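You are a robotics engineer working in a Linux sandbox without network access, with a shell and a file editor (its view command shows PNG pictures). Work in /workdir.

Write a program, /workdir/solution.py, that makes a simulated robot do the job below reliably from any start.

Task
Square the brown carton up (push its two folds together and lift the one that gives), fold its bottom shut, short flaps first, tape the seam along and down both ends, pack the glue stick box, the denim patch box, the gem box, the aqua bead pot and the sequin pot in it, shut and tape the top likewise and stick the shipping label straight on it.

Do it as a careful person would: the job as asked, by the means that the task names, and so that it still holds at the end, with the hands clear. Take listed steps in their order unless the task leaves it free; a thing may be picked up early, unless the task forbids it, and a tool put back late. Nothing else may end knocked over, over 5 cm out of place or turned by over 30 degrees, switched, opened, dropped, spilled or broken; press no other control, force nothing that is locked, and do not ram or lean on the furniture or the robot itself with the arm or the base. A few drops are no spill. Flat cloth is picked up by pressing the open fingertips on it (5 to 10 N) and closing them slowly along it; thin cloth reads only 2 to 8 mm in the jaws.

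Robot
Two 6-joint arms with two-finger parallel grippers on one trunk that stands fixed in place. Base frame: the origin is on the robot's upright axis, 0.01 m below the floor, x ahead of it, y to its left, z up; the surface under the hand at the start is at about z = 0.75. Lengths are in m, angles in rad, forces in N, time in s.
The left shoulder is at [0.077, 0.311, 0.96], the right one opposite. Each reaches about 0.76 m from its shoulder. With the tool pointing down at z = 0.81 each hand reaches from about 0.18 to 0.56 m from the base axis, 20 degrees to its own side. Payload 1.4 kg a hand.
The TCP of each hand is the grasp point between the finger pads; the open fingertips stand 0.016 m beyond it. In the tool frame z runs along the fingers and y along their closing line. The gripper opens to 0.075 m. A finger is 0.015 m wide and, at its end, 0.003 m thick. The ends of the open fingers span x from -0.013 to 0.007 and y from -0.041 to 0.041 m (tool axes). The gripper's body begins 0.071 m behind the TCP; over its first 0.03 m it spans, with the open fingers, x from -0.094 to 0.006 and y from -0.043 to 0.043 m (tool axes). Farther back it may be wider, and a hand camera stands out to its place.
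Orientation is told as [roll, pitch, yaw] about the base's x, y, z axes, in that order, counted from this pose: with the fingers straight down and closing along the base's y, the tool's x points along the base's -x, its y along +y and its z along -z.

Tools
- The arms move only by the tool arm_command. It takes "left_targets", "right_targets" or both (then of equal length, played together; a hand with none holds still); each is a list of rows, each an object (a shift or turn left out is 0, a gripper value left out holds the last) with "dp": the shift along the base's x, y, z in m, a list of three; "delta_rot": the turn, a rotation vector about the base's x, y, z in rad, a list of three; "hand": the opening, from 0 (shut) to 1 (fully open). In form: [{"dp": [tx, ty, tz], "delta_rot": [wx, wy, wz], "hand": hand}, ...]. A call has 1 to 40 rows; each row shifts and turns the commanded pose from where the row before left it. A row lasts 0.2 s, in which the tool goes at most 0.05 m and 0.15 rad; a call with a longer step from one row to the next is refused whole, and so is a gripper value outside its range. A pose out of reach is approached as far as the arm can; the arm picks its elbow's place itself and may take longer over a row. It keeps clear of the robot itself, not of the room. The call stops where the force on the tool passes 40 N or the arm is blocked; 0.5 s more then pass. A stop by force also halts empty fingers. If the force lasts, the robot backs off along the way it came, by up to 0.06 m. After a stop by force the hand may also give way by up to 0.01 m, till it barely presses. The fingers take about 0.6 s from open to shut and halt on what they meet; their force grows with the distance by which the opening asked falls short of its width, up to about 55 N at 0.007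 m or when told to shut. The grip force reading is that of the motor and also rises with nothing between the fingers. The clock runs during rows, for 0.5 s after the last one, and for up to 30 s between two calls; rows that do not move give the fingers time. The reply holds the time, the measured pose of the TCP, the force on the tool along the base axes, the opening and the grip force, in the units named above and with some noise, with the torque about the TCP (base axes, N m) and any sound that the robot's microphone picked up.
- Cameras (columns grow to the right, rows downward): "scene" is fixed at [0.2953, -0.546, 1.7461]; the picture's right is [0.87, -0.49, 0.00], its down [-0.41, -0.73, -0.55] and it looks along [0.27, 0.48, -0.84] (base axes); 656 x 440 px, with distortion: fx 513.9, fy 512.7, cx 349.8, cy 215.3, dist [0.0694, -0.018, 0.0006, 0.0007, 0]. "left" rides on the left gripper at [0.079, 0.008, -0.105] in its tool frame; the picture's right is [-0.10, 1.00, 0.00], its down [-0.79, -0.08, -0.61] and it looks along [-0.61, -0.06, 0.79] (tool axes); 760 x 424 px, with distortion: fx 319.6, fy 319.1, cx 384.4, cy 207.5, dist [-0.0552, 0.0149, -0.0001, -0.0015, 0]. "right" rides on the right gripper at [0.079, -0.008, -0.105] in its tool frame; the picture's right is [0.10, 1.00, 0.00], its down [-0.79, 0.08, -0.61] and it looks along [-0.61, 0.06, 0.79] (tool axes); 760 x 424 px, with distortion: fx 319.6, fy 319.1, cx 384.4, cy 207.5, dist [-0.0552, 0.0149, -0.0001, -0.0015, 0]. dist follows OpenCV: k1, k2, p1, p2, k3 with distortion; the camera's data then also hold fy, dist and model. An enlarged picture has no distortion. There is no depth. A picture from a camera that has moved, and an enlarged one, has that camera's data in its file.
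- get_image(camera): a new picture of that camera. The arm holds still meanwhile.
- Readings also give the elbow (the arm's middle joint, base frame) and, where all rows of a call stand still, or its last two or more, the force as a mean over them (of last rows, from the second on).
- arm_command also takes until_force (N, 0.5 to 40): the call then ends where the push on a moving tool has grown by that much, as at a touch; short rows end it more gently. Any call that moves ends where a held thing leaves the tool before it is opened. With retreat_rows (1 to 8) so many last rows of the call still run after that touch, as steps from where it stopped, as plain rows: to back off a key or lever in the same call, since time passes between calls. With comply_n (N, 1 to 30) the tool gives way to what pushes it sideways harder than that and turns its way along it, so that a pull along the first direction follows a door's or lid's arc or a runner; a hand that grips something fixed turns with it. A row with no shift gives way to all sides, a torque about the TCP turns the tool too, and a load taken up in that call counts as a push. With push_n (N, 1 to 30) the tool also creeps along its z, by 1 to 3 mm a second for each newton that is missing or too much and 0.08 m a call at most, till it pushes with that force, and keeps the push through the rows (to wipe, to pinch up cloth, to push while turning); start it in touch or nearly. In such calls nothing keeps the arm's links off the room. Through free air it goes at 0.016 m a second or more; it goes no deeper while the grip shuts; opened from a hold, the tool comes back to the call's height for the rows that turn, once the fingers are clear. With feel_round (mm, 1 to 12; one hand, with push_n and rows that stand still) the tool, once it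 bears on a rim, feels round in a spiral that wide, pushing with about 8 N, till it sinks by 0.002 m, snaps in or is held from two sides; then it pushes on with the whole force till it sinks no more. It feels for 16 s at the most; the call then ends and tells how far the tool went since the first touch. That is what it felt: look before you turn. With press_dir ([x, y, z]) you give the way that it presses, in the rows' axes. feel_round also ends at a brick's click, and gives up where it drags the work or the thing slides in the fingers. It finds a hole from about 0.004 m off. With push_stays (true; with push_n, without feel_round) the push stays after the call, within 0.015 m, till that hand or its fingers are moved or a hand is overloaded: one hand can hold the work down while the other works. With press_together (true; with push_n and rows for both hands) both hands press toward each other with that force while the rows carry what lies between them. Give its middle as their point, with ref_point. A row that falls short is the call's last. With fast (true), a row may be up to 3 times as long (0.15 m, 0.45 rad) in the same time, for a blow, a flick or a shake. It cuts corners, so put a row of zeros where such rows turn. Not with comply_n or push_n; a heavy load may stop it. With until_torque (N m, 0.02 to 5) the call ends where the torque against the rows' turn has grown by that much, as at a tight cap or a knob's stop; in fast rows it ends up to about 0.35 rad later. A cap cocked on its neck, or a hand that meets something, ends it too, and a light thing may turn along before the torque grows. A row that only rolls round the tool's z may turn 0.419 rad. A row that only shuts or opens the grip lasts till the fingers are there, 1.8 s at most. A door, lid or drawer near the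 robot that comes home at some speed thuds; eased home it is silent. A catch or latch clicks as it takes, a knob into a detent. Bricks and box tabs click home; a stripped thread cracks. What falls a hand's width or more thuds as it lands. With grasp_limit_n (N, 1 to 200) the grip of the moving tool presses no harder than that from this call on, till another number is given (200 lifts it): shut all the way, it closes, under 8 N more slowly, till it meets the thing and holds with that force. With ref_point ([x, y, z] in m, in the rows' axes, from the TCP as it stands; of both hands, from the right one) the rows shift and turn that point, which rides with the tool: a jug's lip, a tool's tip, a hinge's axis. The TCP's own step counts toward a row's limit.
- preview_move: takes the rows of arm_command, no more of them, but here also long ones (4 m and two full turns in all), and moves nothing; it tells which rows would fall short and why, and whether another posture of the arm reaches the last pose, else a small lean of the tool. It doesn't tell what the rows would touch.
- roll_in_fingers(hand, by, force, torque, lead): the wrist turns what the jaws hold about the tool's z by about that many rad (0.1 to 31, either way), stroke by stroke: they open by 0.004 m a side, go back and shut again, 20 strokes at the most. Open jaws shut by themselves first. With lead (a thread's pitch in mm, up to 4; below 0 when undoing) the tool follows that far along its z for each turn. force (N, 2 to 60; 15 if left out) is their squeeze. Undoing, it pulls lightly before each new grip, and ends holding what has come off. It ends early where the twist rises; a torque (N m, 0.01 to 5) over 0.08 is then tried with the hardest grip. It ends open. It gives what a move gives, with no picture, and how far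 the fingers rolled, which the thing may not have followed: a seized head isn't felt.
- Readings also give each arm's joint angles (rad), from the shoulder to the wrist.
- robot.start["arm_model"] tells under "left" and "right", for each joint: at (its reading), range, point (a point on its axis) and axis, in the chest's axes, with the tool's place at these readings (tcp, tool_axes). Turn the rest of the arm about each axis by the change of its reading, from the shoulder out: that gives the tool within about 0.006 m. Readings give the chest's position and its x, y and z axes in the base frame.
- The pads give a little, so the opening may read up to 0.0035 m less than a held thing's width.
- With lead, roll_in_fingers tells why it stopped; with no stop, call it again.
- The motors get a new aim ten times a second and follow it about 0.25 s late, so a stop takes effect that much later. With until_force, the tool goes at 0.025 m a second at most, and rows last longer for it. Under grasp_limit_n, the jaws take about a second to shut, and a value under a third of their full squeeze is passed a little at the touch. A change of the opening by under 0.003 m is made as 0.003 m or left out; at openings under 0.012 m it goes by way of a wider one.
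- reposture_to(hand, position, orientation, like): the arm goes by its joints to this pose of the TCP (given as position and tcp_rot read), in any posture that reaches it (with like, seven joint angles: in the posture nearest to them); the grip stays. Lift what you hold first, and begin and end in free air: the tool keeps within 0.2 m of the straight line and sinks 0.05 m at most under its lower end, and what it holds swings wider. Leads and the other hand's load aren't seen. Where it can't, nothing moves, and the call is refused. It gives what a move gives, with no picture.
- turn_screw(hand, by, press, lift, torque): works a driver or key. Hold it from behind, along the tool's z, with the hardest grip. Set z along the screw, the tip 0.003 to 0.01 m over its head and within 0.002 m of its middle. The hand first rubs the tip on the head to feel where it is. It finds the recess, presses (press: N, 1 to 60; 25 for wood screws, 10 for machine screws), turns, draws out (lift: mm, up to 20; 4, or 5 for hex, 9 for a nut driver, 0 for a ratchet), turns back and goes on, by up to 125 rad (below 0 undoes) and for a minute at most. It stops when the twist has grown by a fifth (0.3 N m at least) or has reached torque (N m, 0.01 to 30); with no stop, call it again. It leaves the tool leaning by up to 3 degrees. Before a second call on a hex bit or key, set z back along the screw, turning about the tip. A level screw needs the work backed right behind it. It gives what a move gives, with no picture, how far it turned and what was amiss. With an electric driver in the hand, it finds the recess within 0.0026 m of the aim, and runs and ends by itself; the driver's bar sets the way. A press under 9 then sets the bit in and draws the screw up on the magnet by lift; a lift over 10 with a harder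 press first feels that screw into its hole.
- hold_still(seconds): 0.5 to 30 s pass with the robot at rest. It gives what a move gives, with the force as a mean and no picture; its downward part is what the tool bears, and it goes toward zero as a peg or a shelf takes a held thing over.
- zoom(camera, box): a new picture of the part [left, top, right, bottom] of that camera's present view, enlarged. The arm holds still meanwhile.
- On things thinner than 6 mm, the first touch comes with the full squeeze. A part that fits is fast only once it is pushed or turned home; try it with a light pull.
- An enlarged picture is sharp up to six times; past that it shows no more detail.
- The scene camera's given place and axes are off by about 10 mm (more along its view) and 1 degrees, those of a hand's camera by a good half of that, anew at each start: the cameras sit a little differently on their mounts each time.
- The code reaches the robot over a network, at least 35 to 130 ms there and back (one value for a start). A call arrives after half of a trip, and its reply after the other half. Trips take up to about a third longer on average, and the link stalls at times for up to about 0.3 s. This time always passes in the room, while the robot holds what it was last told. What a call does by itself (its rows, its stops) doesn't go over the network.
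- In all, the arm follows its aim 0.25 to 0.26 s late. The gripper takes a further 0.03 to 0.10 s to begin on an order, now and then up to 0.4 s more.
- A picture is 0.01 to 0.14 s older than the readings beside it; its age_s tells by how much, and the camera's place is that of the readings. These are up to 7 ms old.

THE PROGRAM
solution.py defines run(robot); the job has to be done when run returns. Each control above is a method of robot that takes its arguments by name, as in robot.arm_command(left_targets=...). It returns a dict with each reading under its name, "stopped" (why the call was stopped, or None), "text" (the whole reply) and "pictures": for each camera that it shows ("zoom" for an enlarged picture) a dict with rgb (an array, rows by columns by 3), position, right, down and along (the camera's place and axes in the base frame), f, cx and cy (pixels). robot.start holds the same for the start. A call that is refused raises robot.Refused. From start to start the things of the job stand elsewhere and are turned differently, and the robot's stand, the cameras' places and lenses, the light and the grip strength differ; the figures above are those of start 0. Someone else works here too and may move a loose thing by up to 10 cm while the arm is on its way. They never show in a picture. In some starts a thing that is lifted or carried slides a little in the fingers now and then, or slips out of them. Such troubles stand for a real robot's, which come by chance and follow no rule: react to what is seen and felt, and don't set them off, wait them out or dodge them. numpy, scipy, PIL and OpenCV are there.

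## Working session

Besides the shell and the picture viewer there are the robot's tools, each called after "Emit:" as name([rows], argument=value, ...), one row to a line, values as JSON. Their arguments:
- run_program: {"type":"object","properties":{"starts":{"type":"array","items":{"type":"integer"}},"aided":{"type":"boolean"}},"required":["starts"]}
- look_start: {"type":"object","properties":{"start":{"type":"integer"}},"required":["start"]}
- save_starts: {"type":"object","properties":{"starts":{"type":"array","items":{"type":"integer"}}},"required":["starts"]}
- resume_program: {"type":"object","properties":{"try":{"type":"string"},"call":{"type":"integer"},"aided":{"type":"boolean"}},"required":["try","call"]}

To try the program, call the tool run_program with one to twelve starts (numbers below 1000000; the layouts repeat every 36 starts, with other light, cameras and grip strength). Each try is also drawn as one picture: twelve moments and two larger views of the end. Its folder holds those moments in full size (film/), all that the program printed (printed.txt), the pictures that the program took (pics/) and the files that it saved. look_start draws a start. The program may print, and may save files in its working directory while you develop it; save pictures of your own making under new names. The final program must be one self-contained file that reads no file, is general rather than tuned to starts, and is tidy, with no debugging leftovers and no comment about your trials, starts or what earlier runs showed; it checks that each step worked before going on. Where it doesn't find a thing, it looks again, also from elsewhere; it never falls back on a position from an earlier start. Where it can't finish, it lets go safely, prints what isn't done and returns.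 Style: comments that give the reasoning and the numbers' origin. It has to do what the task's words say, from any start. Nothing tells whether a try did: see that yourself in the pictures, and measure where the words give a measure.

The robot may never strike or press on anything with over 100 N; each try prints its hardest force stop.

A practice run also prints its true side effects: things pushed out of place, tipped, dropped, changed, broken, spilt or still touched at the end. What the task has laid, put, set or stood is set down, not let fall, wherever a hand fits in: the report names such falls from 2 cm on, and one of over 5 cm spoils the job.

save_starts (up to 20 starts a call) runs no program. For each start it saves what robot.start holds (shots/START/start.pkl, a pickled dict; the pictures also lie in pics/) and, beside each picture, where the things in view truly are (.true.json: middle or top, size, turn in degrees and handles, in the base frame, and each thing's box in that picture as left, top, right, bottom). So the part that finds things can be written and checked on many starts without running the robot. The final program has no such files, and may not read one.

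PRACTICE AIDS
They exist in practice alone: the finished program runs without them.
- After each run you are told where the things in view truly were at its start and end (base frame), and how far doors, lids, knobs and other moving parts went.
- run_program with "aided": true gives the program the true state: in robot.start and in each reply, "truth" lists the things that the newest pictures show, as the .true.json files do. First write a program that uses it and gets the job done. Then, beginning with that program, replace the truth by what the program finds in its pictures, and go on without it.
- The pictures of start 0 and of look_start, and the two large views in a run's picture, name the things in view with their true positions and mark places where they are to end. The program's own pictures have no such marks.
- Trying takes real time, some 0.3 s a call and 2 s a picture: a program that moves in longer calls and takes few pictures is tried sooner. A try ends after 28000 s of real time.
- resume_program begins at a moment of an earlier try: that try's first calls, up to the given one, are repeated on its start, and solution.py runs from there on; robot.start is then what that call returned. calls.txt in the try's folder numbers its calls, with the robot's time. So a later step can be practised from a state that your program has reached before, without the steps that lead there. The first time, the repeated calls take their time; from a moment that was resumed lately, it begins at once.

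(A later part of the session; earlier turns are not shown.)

```bash
cd /workdir && cat dev/k40*.py dev/k50*.py
```

```text
# ----------------------------------------------------------------------------
# The things of the job (sizes in m, as measured in the pictures)
# ----------------------------------------------------------------------------
CARD = 0.0037  # thickness of the board
LONG, SHORT = 0.24, 0.17  # inner lengths of the walls
FLAP = 0.085
HINGE = vec(0.0505, 0.0468, 0.0505, 0.0468)  # from the walls' middle; the short flaps fold in under the long
FRONT_WALL, RIGHT_WALL, BACK_WALL, LEFT_WALL = range(4)
LONG_WALLS, SHORT_WALLS = (FRONT_WALL, BACK_WALL), (RIGHT_WALL, LEFT_WALL)
BOTTOM, TOP = 0, 1


class Carton:
    """Four walls that shear as a parallelogram, with a flap at each end of each.

    The frame sits in the middle of the front wall's inner face, which is the wall that the flat carton
    lies on: x points to the top end, y to the left wall and z into the carton. `corner` is the angle
    between front and left wall. `flaps[end][wall]` is 0 in line with the wall and pi/2 when shut.
    """

    def __init__(self, pose, corner=2 * DEG, flaps=np.zeros((2, 4))):
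        self.pose, self.corner, self.flaps = pose, corner, np.array(flaps, float)

    def changed(self, pose=None, corner=None, flaps=()):
        other = Carton(self.pose if pose is None else pose, self.corner if corner is None else corner, self.flaps)
        for which, angle in dict(flaps).items():
            other.flaps[which] = angle
        return other

    def sheared(self, corner):
        """With another corner angle: about its middle if it stands, else on the wall that it lies on."""
        other, lowest = self.changed(corner=corner), self.walls().p[:, 2].argmin()
        if self.up is None:
            return other.changed(self.walls()[lowest] @ other.walls()[lowest].inv() @ self.pose)
        return other.changed(self.pose.shifted(self.middle.p - other.middle.p))

    def put(self, middle, height):
        """With its middle over and turned like `middle`, and its lowest point at that height."""
        other = self.changed(middle @ self.middle.inv() @ self.pose)
        return other.changed(other.pose.shifted((height - other.boxes().corners()[..., 2].min()) * EZ))

    def left_to_right(self, walls):
        return dict(zip(SIDES, sorted(walls, key=lambda wall: -self.walls().p[wall, 1])))

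    def walls(self):
        """Frames like the carton's own, in the middle of each wall's inner face."""
        side = SHORT * vec(0, -np.cos(self.corner), np.sin(self.corner))
        middles = [ZERO, (side - LONG * EY) / 2, side, (side + LONG * EY) / 2]
        return self.pose @ Pose(middles, rot(-EX, vec(0, self.corner, np.pi, np.pi + self.corner)))

    def flap_frames(self):
        """Frames [end][wall] in the middle of each crease: x along the flap, z out of its inner face."""
        end = vec(-1, 1)[:, None]
        turn = rot(EZ, vec(np.pi, 0)[:, None]) @ rot(-EY, self.flaps)
        return self.walls() @ Pose(vec(end * HINGE, 0, -CARD / 2), turn)

    def boxes(self):
        """The four walls, the four bottom flaps and the four top flaps."""
        widths = vec(LONG, SHORT, LONG, SHORT) / 2
        walls = Boxes(self.walls() @ Pose(-CARD / 2 * EZ), vec(HINGE, widths, CARD / 2))
        flaps = Boxes(self.flap_frames() @ Pose(FLAP / 2 * EX), np.tile(vec(FLAP / 2, widths - 0.003, CARD / 2), (2, 1)))
        return walls + flaps

    @property
    def middle(self):
        """The carton's axes, at its centre."""
        return Pose(self.walls().p.mean(0), self.pose.R)

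    @property
    def up(self):
        """The end that points up; None if the carton lies on a wall."""
        return None if abs(self.pose.R[2, 0]) < 0.7 else int(self.pose.R[2, 0] > 0)

    @property
    def lid(self):
        """The middle of the standing carton's upper face: x along the seam to the left, z up."""
        along = self.pose.R[:, 1] * np.sign(self.pose.R[1, 1] - 0.7 * self.pose.R[0, 1])
        return Pose(self.middle.p + (HINGE[0] + CARD / 2) * EZ, axes(EZ, along))


# The tape gun's frame lies on the table under the roll's hub, x along the handle toward the roller.
GUN_HANDLE = Boxes.spanning((-0.188, -0.06, -0.038, -0.016, 0.015, 0.044))
GUN_SHAPE = GUN_HANDLE + Boxes.spanning((-0.054, 0.054, -0.04, 0.04, 0, 0.058), (-0.04, 0.04, -0.054, 0.054, 0, 0.058),
                                        (0.04, 0.119, -0.07, -0.01, 0, 0.058))
ROLLER, ROLLER_RADIUS = vec(0.106, -0.057, 0.029), 0.0125
GUN_WEIGHT, GUN_CENTRE = 3.7, vec(-0.01, -0.012, 0.025)
LABEL_LONG, LABEL_WIDE = 0.114, 0.076
LABEL_CORNERS = vec(*grid((-LABEL_LONG / 2, LABEL_LONG / 2), (-LABEL_WIDE / 2, LABEL_WIDE / 2)), 0)
LABEL_ON_FEEDER = Pose((-0.027, 0, 0.075))  # its near end stands out by 0.024
FEEDER_SHAPE = Boxes.spanning((-0.06, 0.06, -0.059, 0.059, 0, 0.076), (-0.085, -0.06, -0.04, 0.04, 0.072, 0.076))
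BOARD_HEIGHT = 0.008
BOARD_SHAPE = Boxes.spanning((-0.15, 0.15, -0.095, 0.095, 0, BOARD_HEIGHT))
CARTON, GUN, FEEDER, BOARD = "carton", "tape gun", "label feeder", "board"
ITEM_SIZES = {"glue stick box": (0.11, 0.042, 0.024), "denim patch box": (0.1, 0.052, 0.022),
              "gem box": (0.07, 0.046, 0.026), "aqua bead pot": (0.048, 0.048, 0.038), "sequin pot": (0.048, 0.048, 0.038)}
SHAPES = {GUN: GUN_SHAPE, FEEDER: FEEDER_SHAPE, BOARD: BOARD_SHAPE,
          **{name: Boxes.spanning((-x / 2, x / 2, -y / 2, y / 2, 0, z)) for name, (x, y, z) in ITEM_SIZES.items()}}


# ----------------------------------------------------------------------------
# The bench: what is known about the table, and moves that respect it
# ----------------------------------------------------------------------------
REST = {side: Pose((0.27, -MIRROR[side] * 0.46, 1.02), down(0, 15 * DEG)) for side in SIDES}


class Bench:
    def __init__(self, robot):
        self.robot, self.arms = robot, Arms(robot)
        self.mounts = {side: read_pose(robot.start, side).inv() @ camera_pose(robot.start["pictures"][side], side) for side in SIDES}
        self.mount_errors, self.gains = dict.fromkeys(SIDES, Pose()), {}
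        self.table, self.carton = 0.75, None
        self.places = {}  # pose of each thing in SHAPES that stands on the table
        # Until the table has been surveyed, all that is low over it or far back counts as taken.
        self.clutter = Boxes.spanning((0.15, 1.2, -1, 1, 0.7, 0.845), (0.56, 1.2, -1, 1, 0.7, 1.05))
        self.edge = Pose()  # on the table's front edge, x pointing across the table
        self.load = {side: NO_BALLS for side in SIDES}
        self.gun_home, self.packed, self.lost_at = None, [], None
        self.held = {}  # for each loaded hand: the thing's name, its pose in the hand and the place that it came from

    def supposing(self, **changes):
        other = copy.copy(self)
        vars(other).update(changes)
        return other

    def without(self, thing):
        return self.supposing(places={name: place for name, place in self.places.items() if name != thing})

    def view(self, side):
        picture = self.robot.get_image(camera=side)["pictures"][side]
        reading = {side: camera_pose(picture, side) @ self.mounts[side].inv()}
        view = View(picture, side, {k: self.arms.joints(k, reading.get(k)) for k in SIDES}, {k: self.arms.opening(k) for k in SIDES},
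                    self.mounts[side] @ self.mount_errors[side])
        if side in self.gains:
            name_colours(view, self.gains[side])
        return view

    def views(self, *sides):
        self.wait(0.5)  # a picture is up to 0.14 s older than its readings, so the arms have to be at rest
        return [self.view(side) for side in sides or SIDES]

    def look(self, at, eyes, distance):
        """Views of a point, each hand's from about the direction that `eyes` gives for it."""
        azimuth, elevation, far, roll = grid(np.arange(0, 360, 20) * DEG, np.arange(15, 90, 10) * DEG, (0.8, 1, 1.2), np.arange(-180, 180, 20) * DEG)
        out = vec(np.cos(azimuth) * np.cos(elevation), np.sin(azimuth) * np.cos(elevation), np.sin(elevation))
        # The point is to show above the fingers, which fill much of the picture's lower half.
        cameras = Pose(at + out * distance * far[:, None], axes(-out, np.cross(EZ, out)) @ rot(EZ, roll) @ rot(EX, -0.2))
        options = {}
        for side, eye in eyes.items():
            tools = cameras @ (self.mounts[side] @ self.mount_errors[side]).inv()
            detour = length(arm_posture(side, tools)[0] - arm_posture(side, self.arms.aim[side])[0])
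            options[side] = tools[:, None], (10 * (1 - out @ unit(eye)) + 10 * (far - 1) ** 2 + 0.15 * detour
                                             + excess(self.obstacles().distance(tools.p), 0.09, -0.02))
        openings = {side: self.arms.width[side] if len(self.load[side]) else FULL_OPENING for side in eyes}
        self.travel(step_of(self.choose("look at the work", options, openings), 0), openings)
        return self.views(*eyes)

    def slab(self):
        return Boxes.spanning((0.15, 1.2, -1, 1, self.table - 0.1, self.table))

    def things(self, names):
        return sum((SHAPES[name].at(self.places[name]) for name in names if name in self.places), Boxes())

    def obstacles(self):
        return self.clutter + self.things(self.places) + self.slab() + (self.carton.boxes() if self.carton else Boxes())

    def balls(self, side, pose=None, opening=None):
        q = arm_posture(side, self.arms.aim[side] if pose is None else pose)[0]
        return np.column_stack(arm_balls(side, q, self.arms.width[side] if opening is None else opening, self.load[side]))

    def weigh(self, options, openings, cartons=None, touched=(CARTON,), alone=False):
        """Score and plan: the best stroke for each hand in `options` (strokes and their costs), the hands keeping clear of each other.

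        `cartons` lists the carton's boxes step by step, and `touched` names what the fingertips may meet.
        With `alone`, the other hand will be out of the way.
        """
        steps = range(next(iter(options.values()))[0].shape[1])
        work, avoid = self.slab() + self.things(touched), self.clutter + self.things(set(self.places) - set(touched))
        scenes = [(avoid, work + boxes) if CARTON in touched else (avoid + boxes, work) for boxes in cartons or [self.carton.boxes()] * len(steps)]

        def best(side, others):
            spaces = [Space(side, *scenes[k], others[k], openings[side], self.load[side]) for k in steps]
            index, score = best_stroke(spaces, *options[side])
            return options[side][0][index], score

        plans = []
        for first in options:
            second = OTHER[first]
            stroke, score = best(first, [NO_BALLS if alone or second in options else self.balls(second)] * len(steps))
            plans.append((score, {first: stroke}))
            if second in options:
                answer, more = best(second, [self.balls(first, pose, openings[first]) for pose in stroke])
                plans[-1] = score + more, {first: stroke, second: answer}
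        return min(plans, key=lambda scored: scored[0])

    def decide(self, what, plans):
        score, plan = min(plans, key=lambda scored: scored[0])
        if score >= HOPELESS:
            raise Failed(f"there is no way to {what}")
        return plan

    def choose(self, what, *args, **kwargs):
        return self.decide(what, [self.weigh(*args, **kwargs)])

    def travel(self, goals, widths=None):
        """Bring the hands to their goals through free air, one after the other."""
        for side, goal in goals.items():
            width = (widths or {}).get(side, self.arms.width[side])
            space = Space(side, Boxes(), Boxes(), self.balls(OTHER[side]), max(width, self.arms.width[side]), self.load[side])
            if OTHER[side] in list(goals)[1:] and space.spare(arm_posture(side, goal)[0]) < 0.01:
                self.rest(OTHER[side])
            space.avoid, space.arm = self.obstacles(), self.balls(OTHER[side])
            for _ in range(2):
                stopped = self.arms.move({side: space.route(self.arms.aim[side], goal)}, {side: width})
                self.check_hold(side)
                if not stopped and length(self.arms.pose(side).p - goal.p) < 0.01:
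                    break
                self.arms.anchor(side)
            if stopped:
                raise Failed(f"the {side} hand was stopped on its way: {stopped}")

    def check_hold(self, side):
        """Jaws that have lost what they held run shut."""
        if side in self.held and self.arms.opening(side) < 0.015:
            self.lost_at = self.arms.aim[side].p
            raise Failed(f"the {self.forget_hold(side)} is no longer in the {side} hand")

    def note_hold(self, side, name, pose, origin):
        self.held[side], self.load[side] = (name, pose, origin), SHAPES[name].at(pose).balls()
        if name == GUN:
            self.arms.burden[side], self.arms.point[side] = (GUN_WEIGHT, pose @ GUN_CENTRE), pose @ ROLLER

    def forget_hold(self, side):
        self.load[side], self.arms.burden[side], self.arms.point[side] = NO_BALLS, (0.0, ZERO), TIP
        return self.held.pop(side)[0]

    def take(self, side, name, at, width, force):
        """From just above it, grip a thing where it is `width` wide, and lift it."""
        self.arms.move({side: self.arms.aim[side].toward(at, 0.4)}, speed=0.06)
        self.arms.settle(side)
        require(not self.arms.move({side: at}, speed=0.05), f"the hand met something on its way to the {name}")
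        self.arms.jaws({side: 0}, grasp_limit_n=force)
        require(abs(self.arms.opening(side) - width) < 0.005, f"the jaws missed the {name}")
        origin = self.places.pop(name)
        self.note_hold(side, name, at.inv() @ origin, origin)
        self.arms.move({side: at.shifted(0.045 * EZ)}, speed=0.06)
        self.check_hold(side)

    def set_down(self, side, place):
        at = place @ self.held[side][1].inv()
        self.travel({side: at.shifted(0.04 * EZ)})
        self.arms.move({side: at}, speed=0.05)
        self.places[self.forget_hold(side)] = place
        self.arms.press({side: ZERO})
        self.arms.jaws({side: self.arms.opening(side) + 0.025})
        self.arms.move({side: at @ Pose(-0.06 * EZ)}, speed=0.1)

    def withdraw(self, side):
        """Draw a hand straight away from whatever it is at, upward or backward."""
        here = self.arms.aim[side]
        ways = unit(np.vstack([vec(*grid(*[(-1, 0, 1)] * 3)) + 0.6 * (EZ - here.R[:, 2]), EZ, -here.R[:, 2]]))
        strokes = here.shifted(ways[:, None] * np.linspace(0.01, 0.06, 6)[:, None])
        space = Space(side, self.obstacles(), Boxes(), self.balls(OTHER[side]), self.arms.opening(side), self.load[side])
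        q, room = arm_posture(side, strokes)
        if space.spare(arm_posture(side, here)[0]) < 0.01:
            spare = np.minimum(space.spare(q), 0.01)
            merit = spare.mean(1) + 3 * spare.min(1) + np.minimum(room.min(1), 0) + 0.005 * ways @ (EZ - here.R[:, 2])
            self.arms.move({side: strokes[merit.argmax()]}, speed=0.06)

    def rest(self, *sides):
        self.travel({side: REST[side] for side in sides or SIDES})

    def wait(self, seconds):
        for part in np.diff(np.linspace(0, seconds, int(seconds // 30) + 2)):
            self.arms.reply = self.robot.hold_still(seconds=float(part))


def step_of(plan, index):
    return {side: stroke[index] for side, stroke in plan.items()}


# Joint angles in degrees, mirrored for the two arms. Between them the views cover the whole table, and
# they show the well-textured back of the room with each joint near both ends of its travel.
SURVEY = DEG * np.array([
    (-40, -10, 95, 65, 75, -60), (-30, 0, 85, 75, 95, -75), (30, 0, 80, 75, 80, -15), (20, 20, 55, 75, 80, -15),
    (25, 10, 65, 75, 95, 55), (25, -5, 95, 70, 80, 60), (5, 0, 105, 70, 20, 55), (-40, 0, 150, 70, 15, 35),
    (-40, -20, 155, -10, 25, -45), (-35, -15, 150, -35, 65, -40), (50, -15, 150, -15, 130, 10),
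    (30, 10, 160, -65, 120, -100), (45, -20, 125, 60, 145, -95), (0, -10, 100, 60, 130, 0)])


def calibrate(bench):
    """Look round with both hands and measure the errors of their readings. Returns the corrected views and the features seen."""
    arms, views = bench.arms, []

    def assume(errors):
        for side, error in zip(SIDES, errors):
            arms.sent[side] = arms.sent[side].shifted(error[12:] - ROOT_SHIFT[side])
            JOINT_ZERO[side], bench.mount_errors[side], ROOT_SHIFT[side] = error[:6], nudge(error[6:12]), error[12:]
            arms.aim[side] = arms.pose(side)

    assume(np.zeros((2, len(ARM_ERROR))))
    bench.rest()
    for q in SURVEY:
        bench.travel({side: tool_pose(side, q) for side in SIDES}, dict.fromkeys(SIDES, 0))
        views += bench.views()
    errors, features = adjust_bundle(views, bench.mounts)
    assume(errors)
    for view in views:
        view.joints = {side: q + JOINT_ZERO[side] for side, q in view.joints.items()}
        view.pose = tool_pose(view.side, view.joints[view.side]) @ bench.mounts[view.side] @ bench.mount_errors[view.side]
    return views, features
```

```bash
cd /workdir && cat dev/k65*.py dev/k70*.py
```

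```text
# ----------------------------------------------------------------------------
# Finding the things of the job
# ----------------------------------------------------------------------------
def look_of_box(name, colour):
    long, wide, high = ITEM_SIZES[name]
    return (convex(border(0.88 * long, 0.58 * wide, high)), WHITE, all_but(WHITE),
            [(border(long - 0.005, wide - 0.008, high), colour), (patch(0.8 * long, 0.4 * wide, high), WHITE)])


def look_of_pot(name, colour):
    radius, high = ITEM_SIZES[name][0] / 2, ITEM_SIZES[name][2]
    return (convex(ring(radius, (high - 0.008, high)), ring(radius - 0.002, (0, high))), colour | WHITE | DARK, CARDBOARD | TABLETOP,
            [(patch(radius, radius, high), WHITE), (ring(radius / 2, 0.004), colour)])


# What each thing looks like: its telling parts, the colours inside and outside their outline, and a pattern to search for.
# From afar the glue stick box's thin yellow rim blurs into the board, so it is sought last.
LOOKS = {
    GUN: (convex(ring(0.037, 0.052), GUN_HANDLE.corners()[0]), RED, all_but(RED),
          [(ring(0.022, 0.052), RED), (ring(0.046, 0.052), CARDBOARD), (GUN_HANDLE.pose @ patch(0.11, 0.008, 0), RED)]),
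    FEEDER: (convex(LABEL_ON_FEEDER @ LABEL_CORNERS), WHITE, DARK | TABLETOP | BLUE,
             [(LABEL_ON_FEEDER @ border(0.1, 0.062, 0), WHITE), (border(0.11, 0.11, 0.01), DARK | BLUE)]),
    BOARD: (BOARD_SHAPE.corners(), CARDBOARD, TABLETOP, [(border(0.28, 0.17, 0.004), BROWN), (border(0.32, 0.21, 0.004), TABLETOP)]),
    "aqua bead pot": look_of_pot("aqua bead pot", GREEN), "sequin pot": look_of_pot("sequin pot", PURPLE),
    "gem box": look_of_box("gem box", PINK | RED), "denim patch box": look_of_box("denim patch box", BLUE),
    "glue stick box": look_of_box("glue stick box", YELLOW | CARDBOARD)}
GOOD_FIT = 0.45


def locate(bench, name, views, near, reach=None):
    """Note the place of a thing if the views show it: about at the pose `near`, or within `reach` of that point."""
    parts, inside, outside, pattern = LOOKS[name]
    others = bench.carton.boxes() + bench.things(set(bench.places) - {name, BOARD})
    for _ in range(3 if reach else 1):
        place = search(views, pattern, planar(*near[:2], bench.table + 0.004, 0), reach, np.arange(-180, 180, 10) * DEG, others) if reach else near
        foot = vec(*place.p[:2], bench.table)
        on_board = name in ITEM_SIZES and bench.things([BOARD]).distance(foot) < 0.001
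        place, quality = fit_place(views, parts, Pose(foot + on_board * BOARD_HEIGHT * EZ, place.R), inside, outside, others)
        if quality > GOOD_FIT:
            bench.places[name] = place
            return True
        others += SHAPES[name].at(place)  # something that only looks like it
    return False


def locate_flat_carton(bench, views, height):
    """The same for the flat carton, which also tells the table's height if that is known only within `height`."""
    flat, long, wide = Carton(Pose((0, SHORT / 2, CARD))), 2 * (HINGE[0] + FLAP), LONG + SHORT
    pattern = [(patch(long - 0.03, wide - 0.03, 0.008), BROWN), (border(long + 0.03, wide + 0.03, 0), TABLETOP)]
    others = bench.things(bench.places)
    place = search(views, pattern, Pose((0.5, 0, bench.table)), 0.5, np.arange(-90, 90, 5) * DEG, others)
    place, quality = fit_place(views, flat.boxes().corners(), place, CARDBOARD, TABLETOP, others, height)
    if quality > GOOD_FIT:
        bench.table, bench.carton = place.p[2], flat.changed(place @ flat.pose)
    return quality > GOOD_FIT


def map_table(bench, views, features):
    """The table's front edge, and boxes round all else that is on it."""
    known = bench.carton.boxes() + bench.things(bench.places)
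    colours = [colours_beside(view, known) for view in views]
    cells = vec(np.arange(0.1, 0.9, 0.01)[:, None], np.arange(-0.8, 0.8, 0.01), bench.table)
    bare, covered = [agreement(views, colours, cells, wanted) for wanted in (TABLETOP, all_but(TABLETOP))]
    # The edge is the line behind which most of the bare table lies, and least else.
    edges = planar(*grid(np.arange(0.1, 0.4, 0.005), [0], [bench.table], np.arange(-15, 16) * DEG))
    bench.edge = max(edges, key=lambda edge: (bare - covered)[:35][(edge.inv() @ cells[:35])[..., 0] > 0].sum())
    taken = ndimage.binary_opening((bare < 0.1) & (covered > 0.3) & ((bench.edge.inv() @ cells)[..., 0] > 0.02), np.ones((3, 3)))
    # Cloth lies up to 0.09 high. What is taller shows by its features.
    tall = features[(features[:, 2] > bench.table + 0.06) & (length(features - (0.6, 0, bench.table)) < 0.8) & (features[:, 0] > 0.4)]
    points = np.vstack([cells[taken] + 0.05 * EZ, tall[(length(tall[:, None] - tall) < 0.05).sum(1) > 4]])
    # What is white all along the table's end is a wall.
    white = cells[0, (agreement(views, colours, cells, WHITE | DARK)[25:55] > 0.6).mean(0) > 0.5, 1]
    walls = Boxes.spanning(*[(0, 1.2, *sorted((beyond[np.abs(beyond).argmin()], 2 * beyond[0])), 0, 2)
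                             for beyond in (white[white > 0.55], white[white < -0.55]) if len(beyond) > 3])
    points = points[((known + walls).distance(points * (1, 1, 0) + bench.table * EZ) > 0.02) & (points[:, 0] < 0.9)]
    block = np.unique(np.floor((points[:, 1:] - (0, bench.table)) / 0.1), axis=0, return_inverse=True)[1].ravel()
    parts = [points[block == k] for k in np.unique(block)]
    bench.clutter = walls + Boxes.spanning(*[np.c_[part.min(0) - (0.005, 0.01, 0.05), part.max(0) + (0.02, 0.01, 0.04)]
                                             for part in parts if length(part[:, :2]).min() < 0.87])


def survey(bench):
    views, features = calibrate(bench)
    bench.gains = {side: white_balance(views[SIDES.index(side)::2], bench.table) for side in SIDES}
    for view in views:
        name_colours(view, bench.gains[view.side])
    for turn in (15 * DEG, -15 * DEG, None):
        bench.places, missing = {}, CARTON
        if locate_flat_carton(bench, views, 0.02):
            missing = " and the ".join(name for name in LOOKS if not locate(bench, name, views, (0.5, 0), 0.7))
        if not missing:
            return map_table(bench, views, features)
        require(turn, f"the {missing} can't be seen")
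        for q in SURVEY[1:7]:
            bench.travel({side: tool_pose(side, q + (turn, 0, 0, 0, 0, turn)) for side in SIDES})
            views += bench.views()


# Directions from which the hands look at something: first these, and if that isn't enough, the next.
VIEWPOINTS = [{side: vec(x, -MIRROR[side] * y, 1) for side in SIDES} for x, y in ((-0.5, 0.7), (-0.6, 0.15), (0, 1.2))]


def find(bench, name, near):
    """Look for a thing, first near a point and then all over the table."""
    views = []
    for eyes, reach in zip(VIEWPOINTS, (0.2, 0.4, 0.7)):
        sides = [side for side in SIDES if MIRROR[side] * near[1] < reach / 2]
        views += bench.look(vec(*near[:2], bench.table), {side: eyes[side] for side in sides}, 0.36)
        if locate(bench, name, views, near, reach):
            return
    raise Failed(f"the {name} can't be seen")


def beside_carton(bench):
    """What may be mistaken for cardboard or hide it: the other things, the hands' loads and the wooden floor."""
    floor = Boxes.spanning((-0.5, 0, -1, 1, -0.01, 0)).at(bench.edge)
    loads = [SHAPES[name].at(bench.arms.pose(side) @ pose) for side, (name, pose, _) in bench.held.items()]
    return sum(loads, bench.things(bench.places) + floor)


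def fit_carton(bench, views, guess, leeway=1.0, colours=CARDBOARD):
    """The carton as the views show it, starting from a guess, and how well that fits."""
    def state(x):
        carton = guess.sheared(guess.corner + x[3])
        return Carton(carton.pose.turned(x[2] * EZ, guess.middle.p).shifted(vec(*x[:2], 0)), carton.corner, guess.flaps + free * x[4:].reshape(2, 4))

    # Flaps that are turned in keep the carton square. Those that it stands on and those that are taped stay as they are.
    shear = 0.3 if guess.flaps.max() < 40 * DEG else 0.03
    free = (guess.flaps != np.pi / 2) & np.array([[guess.up != TOP], [guess.up != BOTTOM]])
    x, quality = fit_outline(views, lambda x: state(x).boxes().corners(), np.r_[leeway * vec(0.03, 0.03, 0.25, shear), [0.15 * leeway**0.5] * 8],
                             colours, all_but(colours), beside_carton(bench), (30, 20, 12, 7, 4, 4)[2 * (leeway < 1):])
    return state(x), quality


def seek_carton(bench, views, guess):
    """Fits for a carton that is about as guessed, but may be anywhere near, turned, and sheared while it is open."""
    foot = Pose(vec(*guess.middle.p[:2], bench.table))
    for shape in [guess] + [guess.sheared(60 * DEG)] * int(guess.flaps.max() < 40 * DEG and guess.corner > 70 * DEG):
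        pattern = [(0.97 * (shape.boxes().balls(0.025)[:, :3] - foot.p), CARDBOARD)]
        place = search(views, pattern, foot, 0.35, np.arange(-90, 90, 10) * DEG, beside_carton(bench))
        for turn in np.arange(0, 180, 30) * DEG:
            yield fit_carton(bench, views, shape.changed(Pose(place.p, rot(EZ, wrap(place.yaw + turn, np.pi))) @ foot.inv() @ shape.pose))


def find_carton(bench, *other_guesses):
    """Look at the carton. If it isn't as expected, it may be as one of the other guesses; a second look has to confirm that."""
    views, guesses = [], (bench.carton, *other_guesses)
    for eyes in VIEWPOINTS:
        views += bench.look(bench.carton.middle.p, {side: eyes[side] for side in SIDES if side not in bench.held}, 0.42)
        carton, quality = fit_carton(bench, views, bench.carton)
        if quality < 0.72:
            other = max((fit for guess in guesses for fit in seek_carton(bench, views, guess)), key=lambda fit: fit[1])
            carton, quality = other if other[1] > quality + 0.03 else (carton, quality)
        as_expected = (carton.middle.gap(bench.carton.middle) < (0.04, 0.35)).all()
        if quality > 0.4:
            bench.carton = carton
        if quality > 0.6 and (as_expected or eyes is VIEWPOINTS[-1]):
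            return views
    raise Failed("the carton can't be made out")


def has_moved(bench, name, sides):
    """Look from where the hands are whether a thing is still in its place, and find it again if not."""
    views = bench.views(*sides)
    if name == CARTON:
        # From so near little of the outline shows, much of it in shade, so another place counts only if it fits clearly better.
        (_, staying), (seen, moving) = [fit_carton(bench, views, bench.carton, leeway, CARDBOARD | DARK) for leeway in (0.06, 1)]
        if staying > 0.45 and (moving < staying + 0.05 or (bench.carton.middle.gap(seen.middle) < (0.012, 0.1)).all()):
            return False
        find_carton(bench)
        return True
    before = bench.places[name]
    if not locate(bench, name, views, before):
        find(bench, name, before.p)
        return True
    return (before.gap(bench.places[name]) > (0.004, 0.06)).any()


def approach(bench, name, what, make_plans, opening):
    """Choose a plan and bring the hands to its start; anew if the thing has been moved by the time they are there."""
    for look_again in (True, True, False):
        plan, *details = bench.decide(what, make_plans())
        bench.travel({side: REST[side] for side in SIDES if side not in plan})
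        bench.travel(step_of(plan, 0), opening if isinstance(opening, dict) else dict.fromkeys(plan, opening))
        if not (look_again and has_moved(bench, name, [side for side in plan if side not in bench.held])):
            return plan, *details


# ----------------------------------------------------------------------------
# Squaring the carton up, carrying it and turning it over
# ----------------------------------------------------------------------------
# The right fingertip's way round the right wall's lower crease: corner angle (degrees), radius and distance outside
# the wall; the squeeze between the two folds (N); and the share of the left hand's leaning away and following that is done.
UNFOLDING = np.array([(2, 0.17, 0.01, 3, 0), (2, 0.17, 0.01, 20, 0), (6, 0.17, 0.01, 21, 0), (14, 0.169, 0.012, 20, 0),
                      (30, 0.165, 0.012, 9, 0), (48, 0.163, 0.011, 4, 0), (60, 0.161, 0.01, 2, 0), (75, 0.158, 0.008, 2, 0.35),
                      (92, 0.155, 0.006, 1, 0.75), (110, 0.155, 0.006, 1, 1), (124, 0.155, 0.006, 1, 1), (135, 0.155, 0.006, 1, 1)])
SET_TIME = 50  # s; a crease keeps 0.6 of the angle that it was bent to, and two thirds if it is held there so long
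SQUARE_ENOUGH = 68 * DEG  # the short flaps do the rest as they go in between the long ones
PINCH_FORCE = 12.0
FLAP_OPENING, FLAP_GRIP = 0.04, 25.0


def plan_unfolding(bench, follow):
    """The left tip follows by that much, to get room for leaning away from the left wall as it comes over."""
    carton = bench.carton
    rows = UNFOLDING[UNFOLDING[:, 0] * DEG > carton.corner - 8 * DEG]
    angle, radius, outside, squeeze, done = np.vstack([rows[:1], rows[:1], rows]).T
    angle, done = angle * DEG, done - done[0]
    apart, above = np.zeros((2, len(angle)))
    apart[:2], above[0] = 0.014, 0.05
    fold = carton.pose @ Pose(vec(0, LONG / 2 - follow * done, -CARD))
    right = vec(0, -LONG - apart, CARD + above) + apply(rot(-EX, angle), vec(0, -radius, -outside))
    along, across = fold.R[0].T[:2]
    # The right fingers lean over their fold and the left ones away from theirs, so that it is the right fold that rises.
    cost = tilt(ATTITUDES) ** 2 + 3 * dot(ATTITUDES[..., 1], along) ** 2
    to_go = 62 * DEG - np.arctan2(-ATTITUDES[..., 2] @ across, -ATTITUDES[:, 2, 2])
    # Rubber tips jam on the table, so the left one climbs its wall a little before it goes anywhere.
    climb = 0.01 * (angle > 55 * DEG)
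    left = Pose(fold @ vec(0, 0.004 + apart - climb / np.tan(angle), above + climb), rot(-along, to_go[:, None] * done / done[-1]) @ ATTITUDES[:, None])
    options = {LEFT: (left @ Pose(-TIP), cost + excess(overhang(ATTITUDES, -across), -0.17, 0.05)),
               RIGHT: (Pose(fold @ right, ATTITUDES[:, None]) @ Pose(-TIP), cost + ((overhang(ATTITUDES, across) - 0.15) / 0.05) ** 2)}
    # Beyond 115 degrees the left wall may lean on the left hand: that takes about 1 N.
    states = [carton.changed(carton.pose @ Pose(-follow * share * EY), min(a, 115 * DEG)) for a, share in zip(angle, done)]
    score, plan = bench.weigh(options, dict.fromkeys(SIDES, 0), [state.boxes() for state in states], touched=(CARTON, BOARD))
    return score + (follow / 0.1) ** 2, (plan, squeeze, states[-1].sheared(np.pi / 2))


def square_up(bench):
    """Push the two folds together, lift the right one, and take it well past square, since the creases spring back."""
    arms = bench.arms
    if bench.carton.corner > SQUARE_ENOUGH:
        return

    def plans(bench=bench):
        return [plan_unfolding(bench, follow) for follow in (0, 0.04, 0.08)]

    def rate(bench):
        return min(score for score, _ in plans(bench))

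    if rate(bench) > 3:
        bring_carton(bench, None, rate, lambda x, y, yaw: ((x - 0.44) / 0.06) ** 2 + ((y + 0.08) / 0.1) ** 2 + ((yaw - 10) / 20) ** 2)
    plan, squeeze, squared = approach(bench, CARTON, "square the carton up", plans, 0)
    flat, across = bench.carton, bench.carton.pose.R[:, 1]
    arms.settle(*SIDES, tolerance=0.003, tries=2)
    arms.move(step_of(plan, 1), speed=0.06)
    for k, force in list(enumerate(squeeze))[2:]:
        push = {LEFT: -force * across - (2 + force / 5) * (force > 2) * EZ, RIGHT: force * across}
        if force > squeeze[k - 1]:
            arms.press(push, rows=6)
        else:
            arms.move(step_of(plan, k), speed=0.06, push=push)
        behind = [(arms.pose(side).p - arms.aim[side].p) @ across for side in SIDES]
        require(behind[0] - behind[1] < 0.032, "neither fold gives")
    bench.carton = squared
    bench.wait(SET_TIME)
    arms.move({RIGHT: [*plan[RIGHT][-2:-4:-1], plan[RIGHT][-4].shifted(-0.07 * across)]}, speed=0.08, push=dict.fromkeys(SIDES, ZERO))
    arms.move({LEFT: plan[LEFT][-1].shifted(0.025 * across + 0.04 * EZ)}, speed=0.08)
    find_carton(bench, squared.sheared(50 * DEG), flat)
    require(bench.carton.corner > SQUARE_ENOUGH, "the carton does not stay square")


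def upright(x, y, yaw, end):
    """The pose of the carton's middle when it stands with `end` up. At yaw 0 a long wall faces the robot."""
    return Pose(vec(x, y, 0), rot(EZ, yaw) @ rot(EY, np.pi / 2 if end == BOTTOM else -np.pi / 2))


def crowding(bench, points, gap):
    """The cost of the carton, given by points all over it, having less than `gap` to the other things."""
    return excess((bench.clutter + bench.things(bench.places)).distance(points).min(-1), gap, -gap / 2)


def footing(bench, middle):
    """The cost of the carton's middle being near the table's front edge."""
    return excess((bench.edge.inv() @ middle)[..., 0], 0.1, -0.035)


def flap_grips(width):
    """Ways to take a flap in the jaws, in the flap's frame, and their costs."""
    across, slant, face = grid(np.linspace(-1, 1, 5), np.arange(-60, 61, 10) * DEG, (-1, 1))
    grips = Pose(vec(FLAP - 0.022, across * (width / 2 - 0.038), 0), rot(EZ, slant) @ axes(-EX, face[:, None] * EY))
    return grips, 0.5 * slant**2 + 0.2 * across**2


def plan_carries(bench, goal, cost, end):
    """Scored plans for taking the carton to `goal` by an open flap at `end`, just clear of the table."""
    carton = bench.carton
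    # Level fingers would bring the forearm onto the robot's body, so they take a lying carton a little from above.
    pitch = 12 * DEG * np.cross(carton.pose.R[:, 0] * (1 if end == TOP else -1), EZ)
    states = ([carton] * 2 + [carton.put(carton.middle.turned(pitch).toward(goal, share), bench.table + 0.016) for share in np.linspace(0, 1, 5)]
              + [carton.put(goal, bench.table)] * 2)
    way, boxes = stacked([state.pose for state in states]), [state.boxes() for state in states]
    points = (way @ carton.pose.inv())[:, None] @ boxes[0].balls()[:, :3]
    cost = cost + crowding(bench, points[3:], 0.014).max() + crowding(bench, points[-1], 0.025) + footing(bench, goal.p)
    grips, costs = flap_grips(vec(LONG, SHORT, LONG, SHORT)[:, None])
    is_open = np.broadcast_to(carton.flaps[end, :, None] < 25 * DEG, grips.shape)
    grips = (carton.pose.inv() @ carton.flap_frames()[end, :, None] @ grips[None].shifted(vec((0.05, 0), 0, 0)[:, None, None]))[:, is_open]
    strokes = way @ grips[np.r_[0, [1] * (len(way) - 2), 0], np.arange(grips.shape[1])[:, None]]
    strokes = strokes.turned(np.outer(np.arange(len(way)) < 2, pitch), strokes.p[:, 1:2])
    # The pads hold little twist, so the weight must not have a long lever about their closing line.
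    lever = np.abs(dot(np.cross(stacked([state.middle for state in states]).p - strokes.p, EZ), strokes.R[..., 1])).max(1)
    plans = [bench.weigh({side: (strokes, cost + np.resize(costs, len(strokes)) + excess(lever, 0.03, 0.025))}, {side: FLAP_OPENING}, boxes, (), True) for side in SIDES]
    return [(score, (plan, states[-1])) for score, plan in plans]


def grip_flaps(bench, plan):
    """Slip the jaws over the flaps' edges and shut them. The card reads 3 mm."""
    bench.arms.settle(*plan, tolerance=0.004, tries=2)
    bench.arms.move(step_of(plan, 1), speed=0.06)
    bench.arms.jaws(dict.fromkeys(plan, 0), grasp_limit_n=FLAP_GRIP)
    require(all(0.0015 < bench.arms.opening(side) < 0.007 for side in plan), "the jaws missed the flap")


def carry_by_flap(bench, goals, end):
    """Set the carton's middle at the best of the `goals` (poses with their costs)."""
    arms = bench.arms
    plan, carried = approach(bench, CARTON, "carry the carton", lambda: sum((plan_carries(bench, *goal, end) for goal in goals), []), FLAP_OPENING)
    (side, stroke), = plan.items()
    grip_flaps(bench, plan)
    before, bench.carton = bench.carton, carried
    arms.move({side: stroke[2:-1]}, speed=0.1)
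    arms.jaws({side: FLAP_OPENING})
    arms.move({side: arms.aim[side] @ stroke[-2].inv() @ stroke[-1]}, speed=0.1)
    find_carton(bench, before)


def plan_slide(bench, goal, cost):
    carton = bench.carton
    shares, shape = vec(0, 0, 0.33, 0.67, 1, 1), carton.boxes().at(carton.middle.inv())
    way = carton.middle.toward(carton.put(goal, bench.table).middle, shares)
    # Its corners swing out as it turns, so it may have to swerve.
    swerves = vec(*grid(*[np.linspace(-0.045, 0.045, 7)] * 2), 0)[:, None] * (shares % 1 > 0)[:, None]
    costs = crowding(bench, way.shifted(swerves)[:, 2:5, None] @ shape.balls(0.03)[:, :3], 0.014).max(1) + 10 * length(swerves[:, 2])
    way, cost = way.shifted(swerves[costs.argmin()]), cost + costs.min() + footing(bench, goal.p)
    states = [carton.put(middle, bench.table) for middle in way]
    # Low on a lying carton, which would shear otherwise, but as clear of the table as may be.
    height = carton.middle.p[2] if carton.up is not None else bench.table + (0.018 if carton.corner > 20 * DEG else 0.005)
    line = vec(*way.p.T[:2], height)[:, None] + way.R[:, None, :, 1] * np.sign(way.R[:, 1, 1].mean()) * np.arange(-0.25, 0.25, 0.001)[:, None]
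    within = np.flatnonzero(carton.boxes().distance(line[0]) < 0.003)
    left, off, options = unit(line[:, 1] - line[:, 0]), vec(1, 0, 0, 0, 0, 1)[:, None], {}
    for side, out, edge in zip(SIDES, (left, -left), (within[-1] - 3, within[0] + 3)):
        options[side] = (Pose(line[:, edge] + off * (0.016 * out + 0.05 * EZ), ATTITUDES[:, None]) @ Pose(-TIP),
                         cost / 2 + tilt(ATTITUDES) ** 2 + excess(overhang(ATTITUDES[:, None], -out[:, None]).min(1), -0.4, -0.2))
    score, plan = bench.weigh(options, dict.fromkeys(SIDES, 0), [state.boxes() for state in states], (CARTON, BOARD))
    return score, (plan, left, states[-1])


def slide_carton(bench, goals):
    """Slide the carton to the best of the `goals`, between two fingertips on its ends."""
    arms = bench.arms
    plan, left, slid = approach(bench, CARTON, "slide the carton", lambda: [plan_slide(bench, *goal) for goal in goals], 0)
    arms.move({side: plan[side][0].shifted(-0.035 * EZ) for side in SIDES}, speed=0.06)
    arms.settle(*SIDES, tolerance=0.003, tries=3)
    arms.move({side: plan[side][0].shifted(-0.05 * EZ) for side in SIDES}, speed=0.04)
    before, bench.carton = bench.carton, slid
    for k in range(1, len(left) - 1):
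        arms.move(step_of(plan, k), speed=0.04, push={side: MIRROR[side] * 4 * left[k] for side in SIDES})
    arms.move({side: plan[side][-1].shifted(-0.04 * EZ) for side in SIDES}, speed=0.04, push=dict.fromkeys(SIDES, ZERO))
    arms.move(step_of(plan, -1), speed=0.08)
    find_carton(bench, before)


def choose_site(bench, posture, rate, wish):
    """The best place for the carton, and its score. `rate` scores the work there, and sites near `wish` are tried first."""
    x, y, yaw = grid(np.arange(0.34, 0.55, 0.02), np.arange(-0.24, 0.15, 0.02), np.arange(-28, 64, 7) * DEG)
    sites = planar(x, y, 0, yaw)
    points = sites[:, None] @ bench.carton.put(posture, bench.table).boxes().balls(0.03)[:, :3]
    costs = wish(x, y, yaw / DEG) + crowding(bench, points, 0.035) + footing(bench, sites.p)
    best = (HOPELESS, None, None)
    for _ in range(25):
        k = costs.argmin()
        if costs[k] + 2.5 > best[0]:
            break
        score = rate(bench.supposing(carton=bench.carton.put(sites[k] @ posture, bench.table)))
        best = min(best, (costs[k] + score, sites[k] @ posture, score), key=lambda scored: scored[0])
        costs += min(score, 4) * np.exp(-(length(vec(x - x[k], y - y[k], 0.15 * (yaw - yaw[k]))) / 0.03) ** 2)
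    require(best[1] is not None, "there is no room for the carton")
    return best[1:]


def rate_standing_up(bench, end):
    goals = [upright(*bench.carton.middle.p[:2], yaw, end) for yaw in np.arange(0, 360, 30) * DEG]
    return min(score for goal in goals for score, _ in plan_carries(bench, goal, 0, end))


def bring_carton(bench, end, rate, wish):
    """Get the carton to where the work ahead can be done: carried by a flap with `end` up, or if that is None, slid as it is."""
    if end not in (None, bench.carton.up) and rate_standing_up(bench, end) > 3:
        bring_carton(bench, None, lambda there: rate_standing_up(there, end), lambda x, y, yaw: ((x - 0.46) / 0.06) ** 2 + ((y + 0.04) / 0.1) ** 2 + ((yaw - 21) / 20) ** 2)
    middle = bench.carton.middle
    posture = Pose(R=rot(EZ, np.arctan(middle.R[0, 1] / middle.R[1, 1])) @ middle.R) if end is None else upright(0, 0, 0, end)
    site, score = choose_site(bench, posture, rate, wish)
    # What the wrist can't do in one go is done by way of another pose, the less readily the more often.
    for detour in (1.5, 3, 6, 12, None):
        if end in (None, bench.carton.up) and rate(bench) + footing(bench, bench.carton.middle.p) < score + footing(bench, site.p) + (detour or 12) ** 0.7:
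            return
        require(detour, "the carton can't be brought to where the hands reach it")
        if end is None:
            slide_carton(bench, [(site, 0), (bench.carton.middle.toward(site, 0.5), detour)])
        else:
            carry_by_flap(bench, [(site.turned(turn * EZ).shifted(shift), 0.3 * abs(wrap(turn, np.pi)) + detour * (abs(wrap(turn, np.pi)) + length(shift) > 0.01))
                                  for turn in np.arange(0, 360, 30) * DEG for shift in (ZERO, 0.05 * EX, -0.05 * EY)], end)


def plan_roll(bench, wall, shift, turn):
    """Scored plan for rolling the upturned carton onto a long `wall`, to end shifted and turned about the vertical."""
    carton, start = bench.carton, bench.carton.middle
    way_round = 1 if wall == BACK_WALL else -1
    shape, axis = carton.boxes().at(start.inv()), start.R[:, 1] * way_round
    edge, hinge = vec(HINGE[0] + FLAP, 0, way_round * (SHORT / 2 + CARD)), vec(-0.022, 0, -way_round * 0.06)
    end = carton.put(start.turned(axis * np.pi / 2).turned(turn * EZ).shifted(shift), bench.table).middle
    # Held there, it hangs tipped by some 30 degrees. Once it is well past the dead point of 43, its edge slides back.
    early = end.shifted(-0.055 * end.R[:, 0])
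    landing = early.turned(np.outer(vec(-60, -40, -19) * DEG, rot(EZ, turn) @ axis), early @ edge)
    hanging = start.turned(30 * DEG * axis, start @ hinge)
    hanging = hanging.shifted((bench.table + 0.025 - (hanging @ edge)[2]) * EZ)
    way = stacked([start, start, hanging, landing[0].shifted(0.025 * EZ), *landing, end, end])
    cost = (crowding(bench, way[2:, None] @ shape.balls()[:, :3], 0.025).max() + footing(bench, early @ edge + 0.05 * EX)
            + footing(bench, end.p) + turn**2)
    gaps = np.r_[0.035, np.zeros(len(way) - 2), 0.035]
    turned = rot(EZ, turn * (np.arange(len(way)) > 2) * vec(0, 0.5, 1)[:, None, None]) @ ATTITUDES[:, None]
    turned = turned.reshape(-1, len(way), 3, 3)
    options, inward = {}, {}
    for side, short in carton.left_to_right(SHORT_WALLS).items():
        out = 1 if short == LEFT_WALL else -1
        inward[side] = -out * way.R[..., 1]
        tips = Pose(way @ (hinge + out * vec(0, LONG / 2 + CARD + gaps, 0)), turned)
        options[side] = tips @ Pose(-TIP), cost / 2 + 3 * (1 - dot(turned[..., 2], inward[side]).min(-1))
    score, plan = bench.weigh(options, dict.fromkeys(SIDES, 0), [shape.at(pose) for pose in way])
    lying = carton.put(end, bench.table)
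    if score < HOPELESS:  # from there it has to be stood up by a flap
        score += min(rate_standing_up(bench.supposing(carton=lying), TOP), 3)
    return score, (plan, inward, lying)


def roll_over(bench):
    """Two shut fingertips on the short walls make a hinge, by which the carton is rolled over its lower edge."""
    arms = bench.arms
    if bench.carton.up != BOTTOM:
        return

    def plans():
        middle, yaw = bench.carton.middle.p, bench.carton.lid.yaw - np.pi / 2
        far = max(LONG_WALLS, key=lambda wall: bench.carton.walls().p[wall, 0])
        return [plan_roll(bench, far, vec(x - middle[0], y, 0), to * DEG - yaw) for x, y, to in zip(*grid((0.45, 0.5), (-0.03, 0.02), (0, 25)))]

    plan, inward, lying = approach(bench, CARTON, "turn the carton over", plans, 0)
    arms.settle(*SIDES, tolerance=0.004, tries=2)
    arms.move(step_of(plan, 1), speed=0.04)
    before, bench.carton = bench.carton, lying
    for k in range(1, len(plan[LEFT]) - 1):
        arms.move(step_of(plan, k), speed=0.05, push={side: PINCH_FORCE * inward[side][k] for side in SIDES})
    arms.press(dict.fromkeys(SIDES, ZERO))
    arms.move(step_of(plan, -1), speed=0.06)
    find_carton(bench, before)
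    require(bench.carton.up != BOTTOM, "the carton fell back")
```

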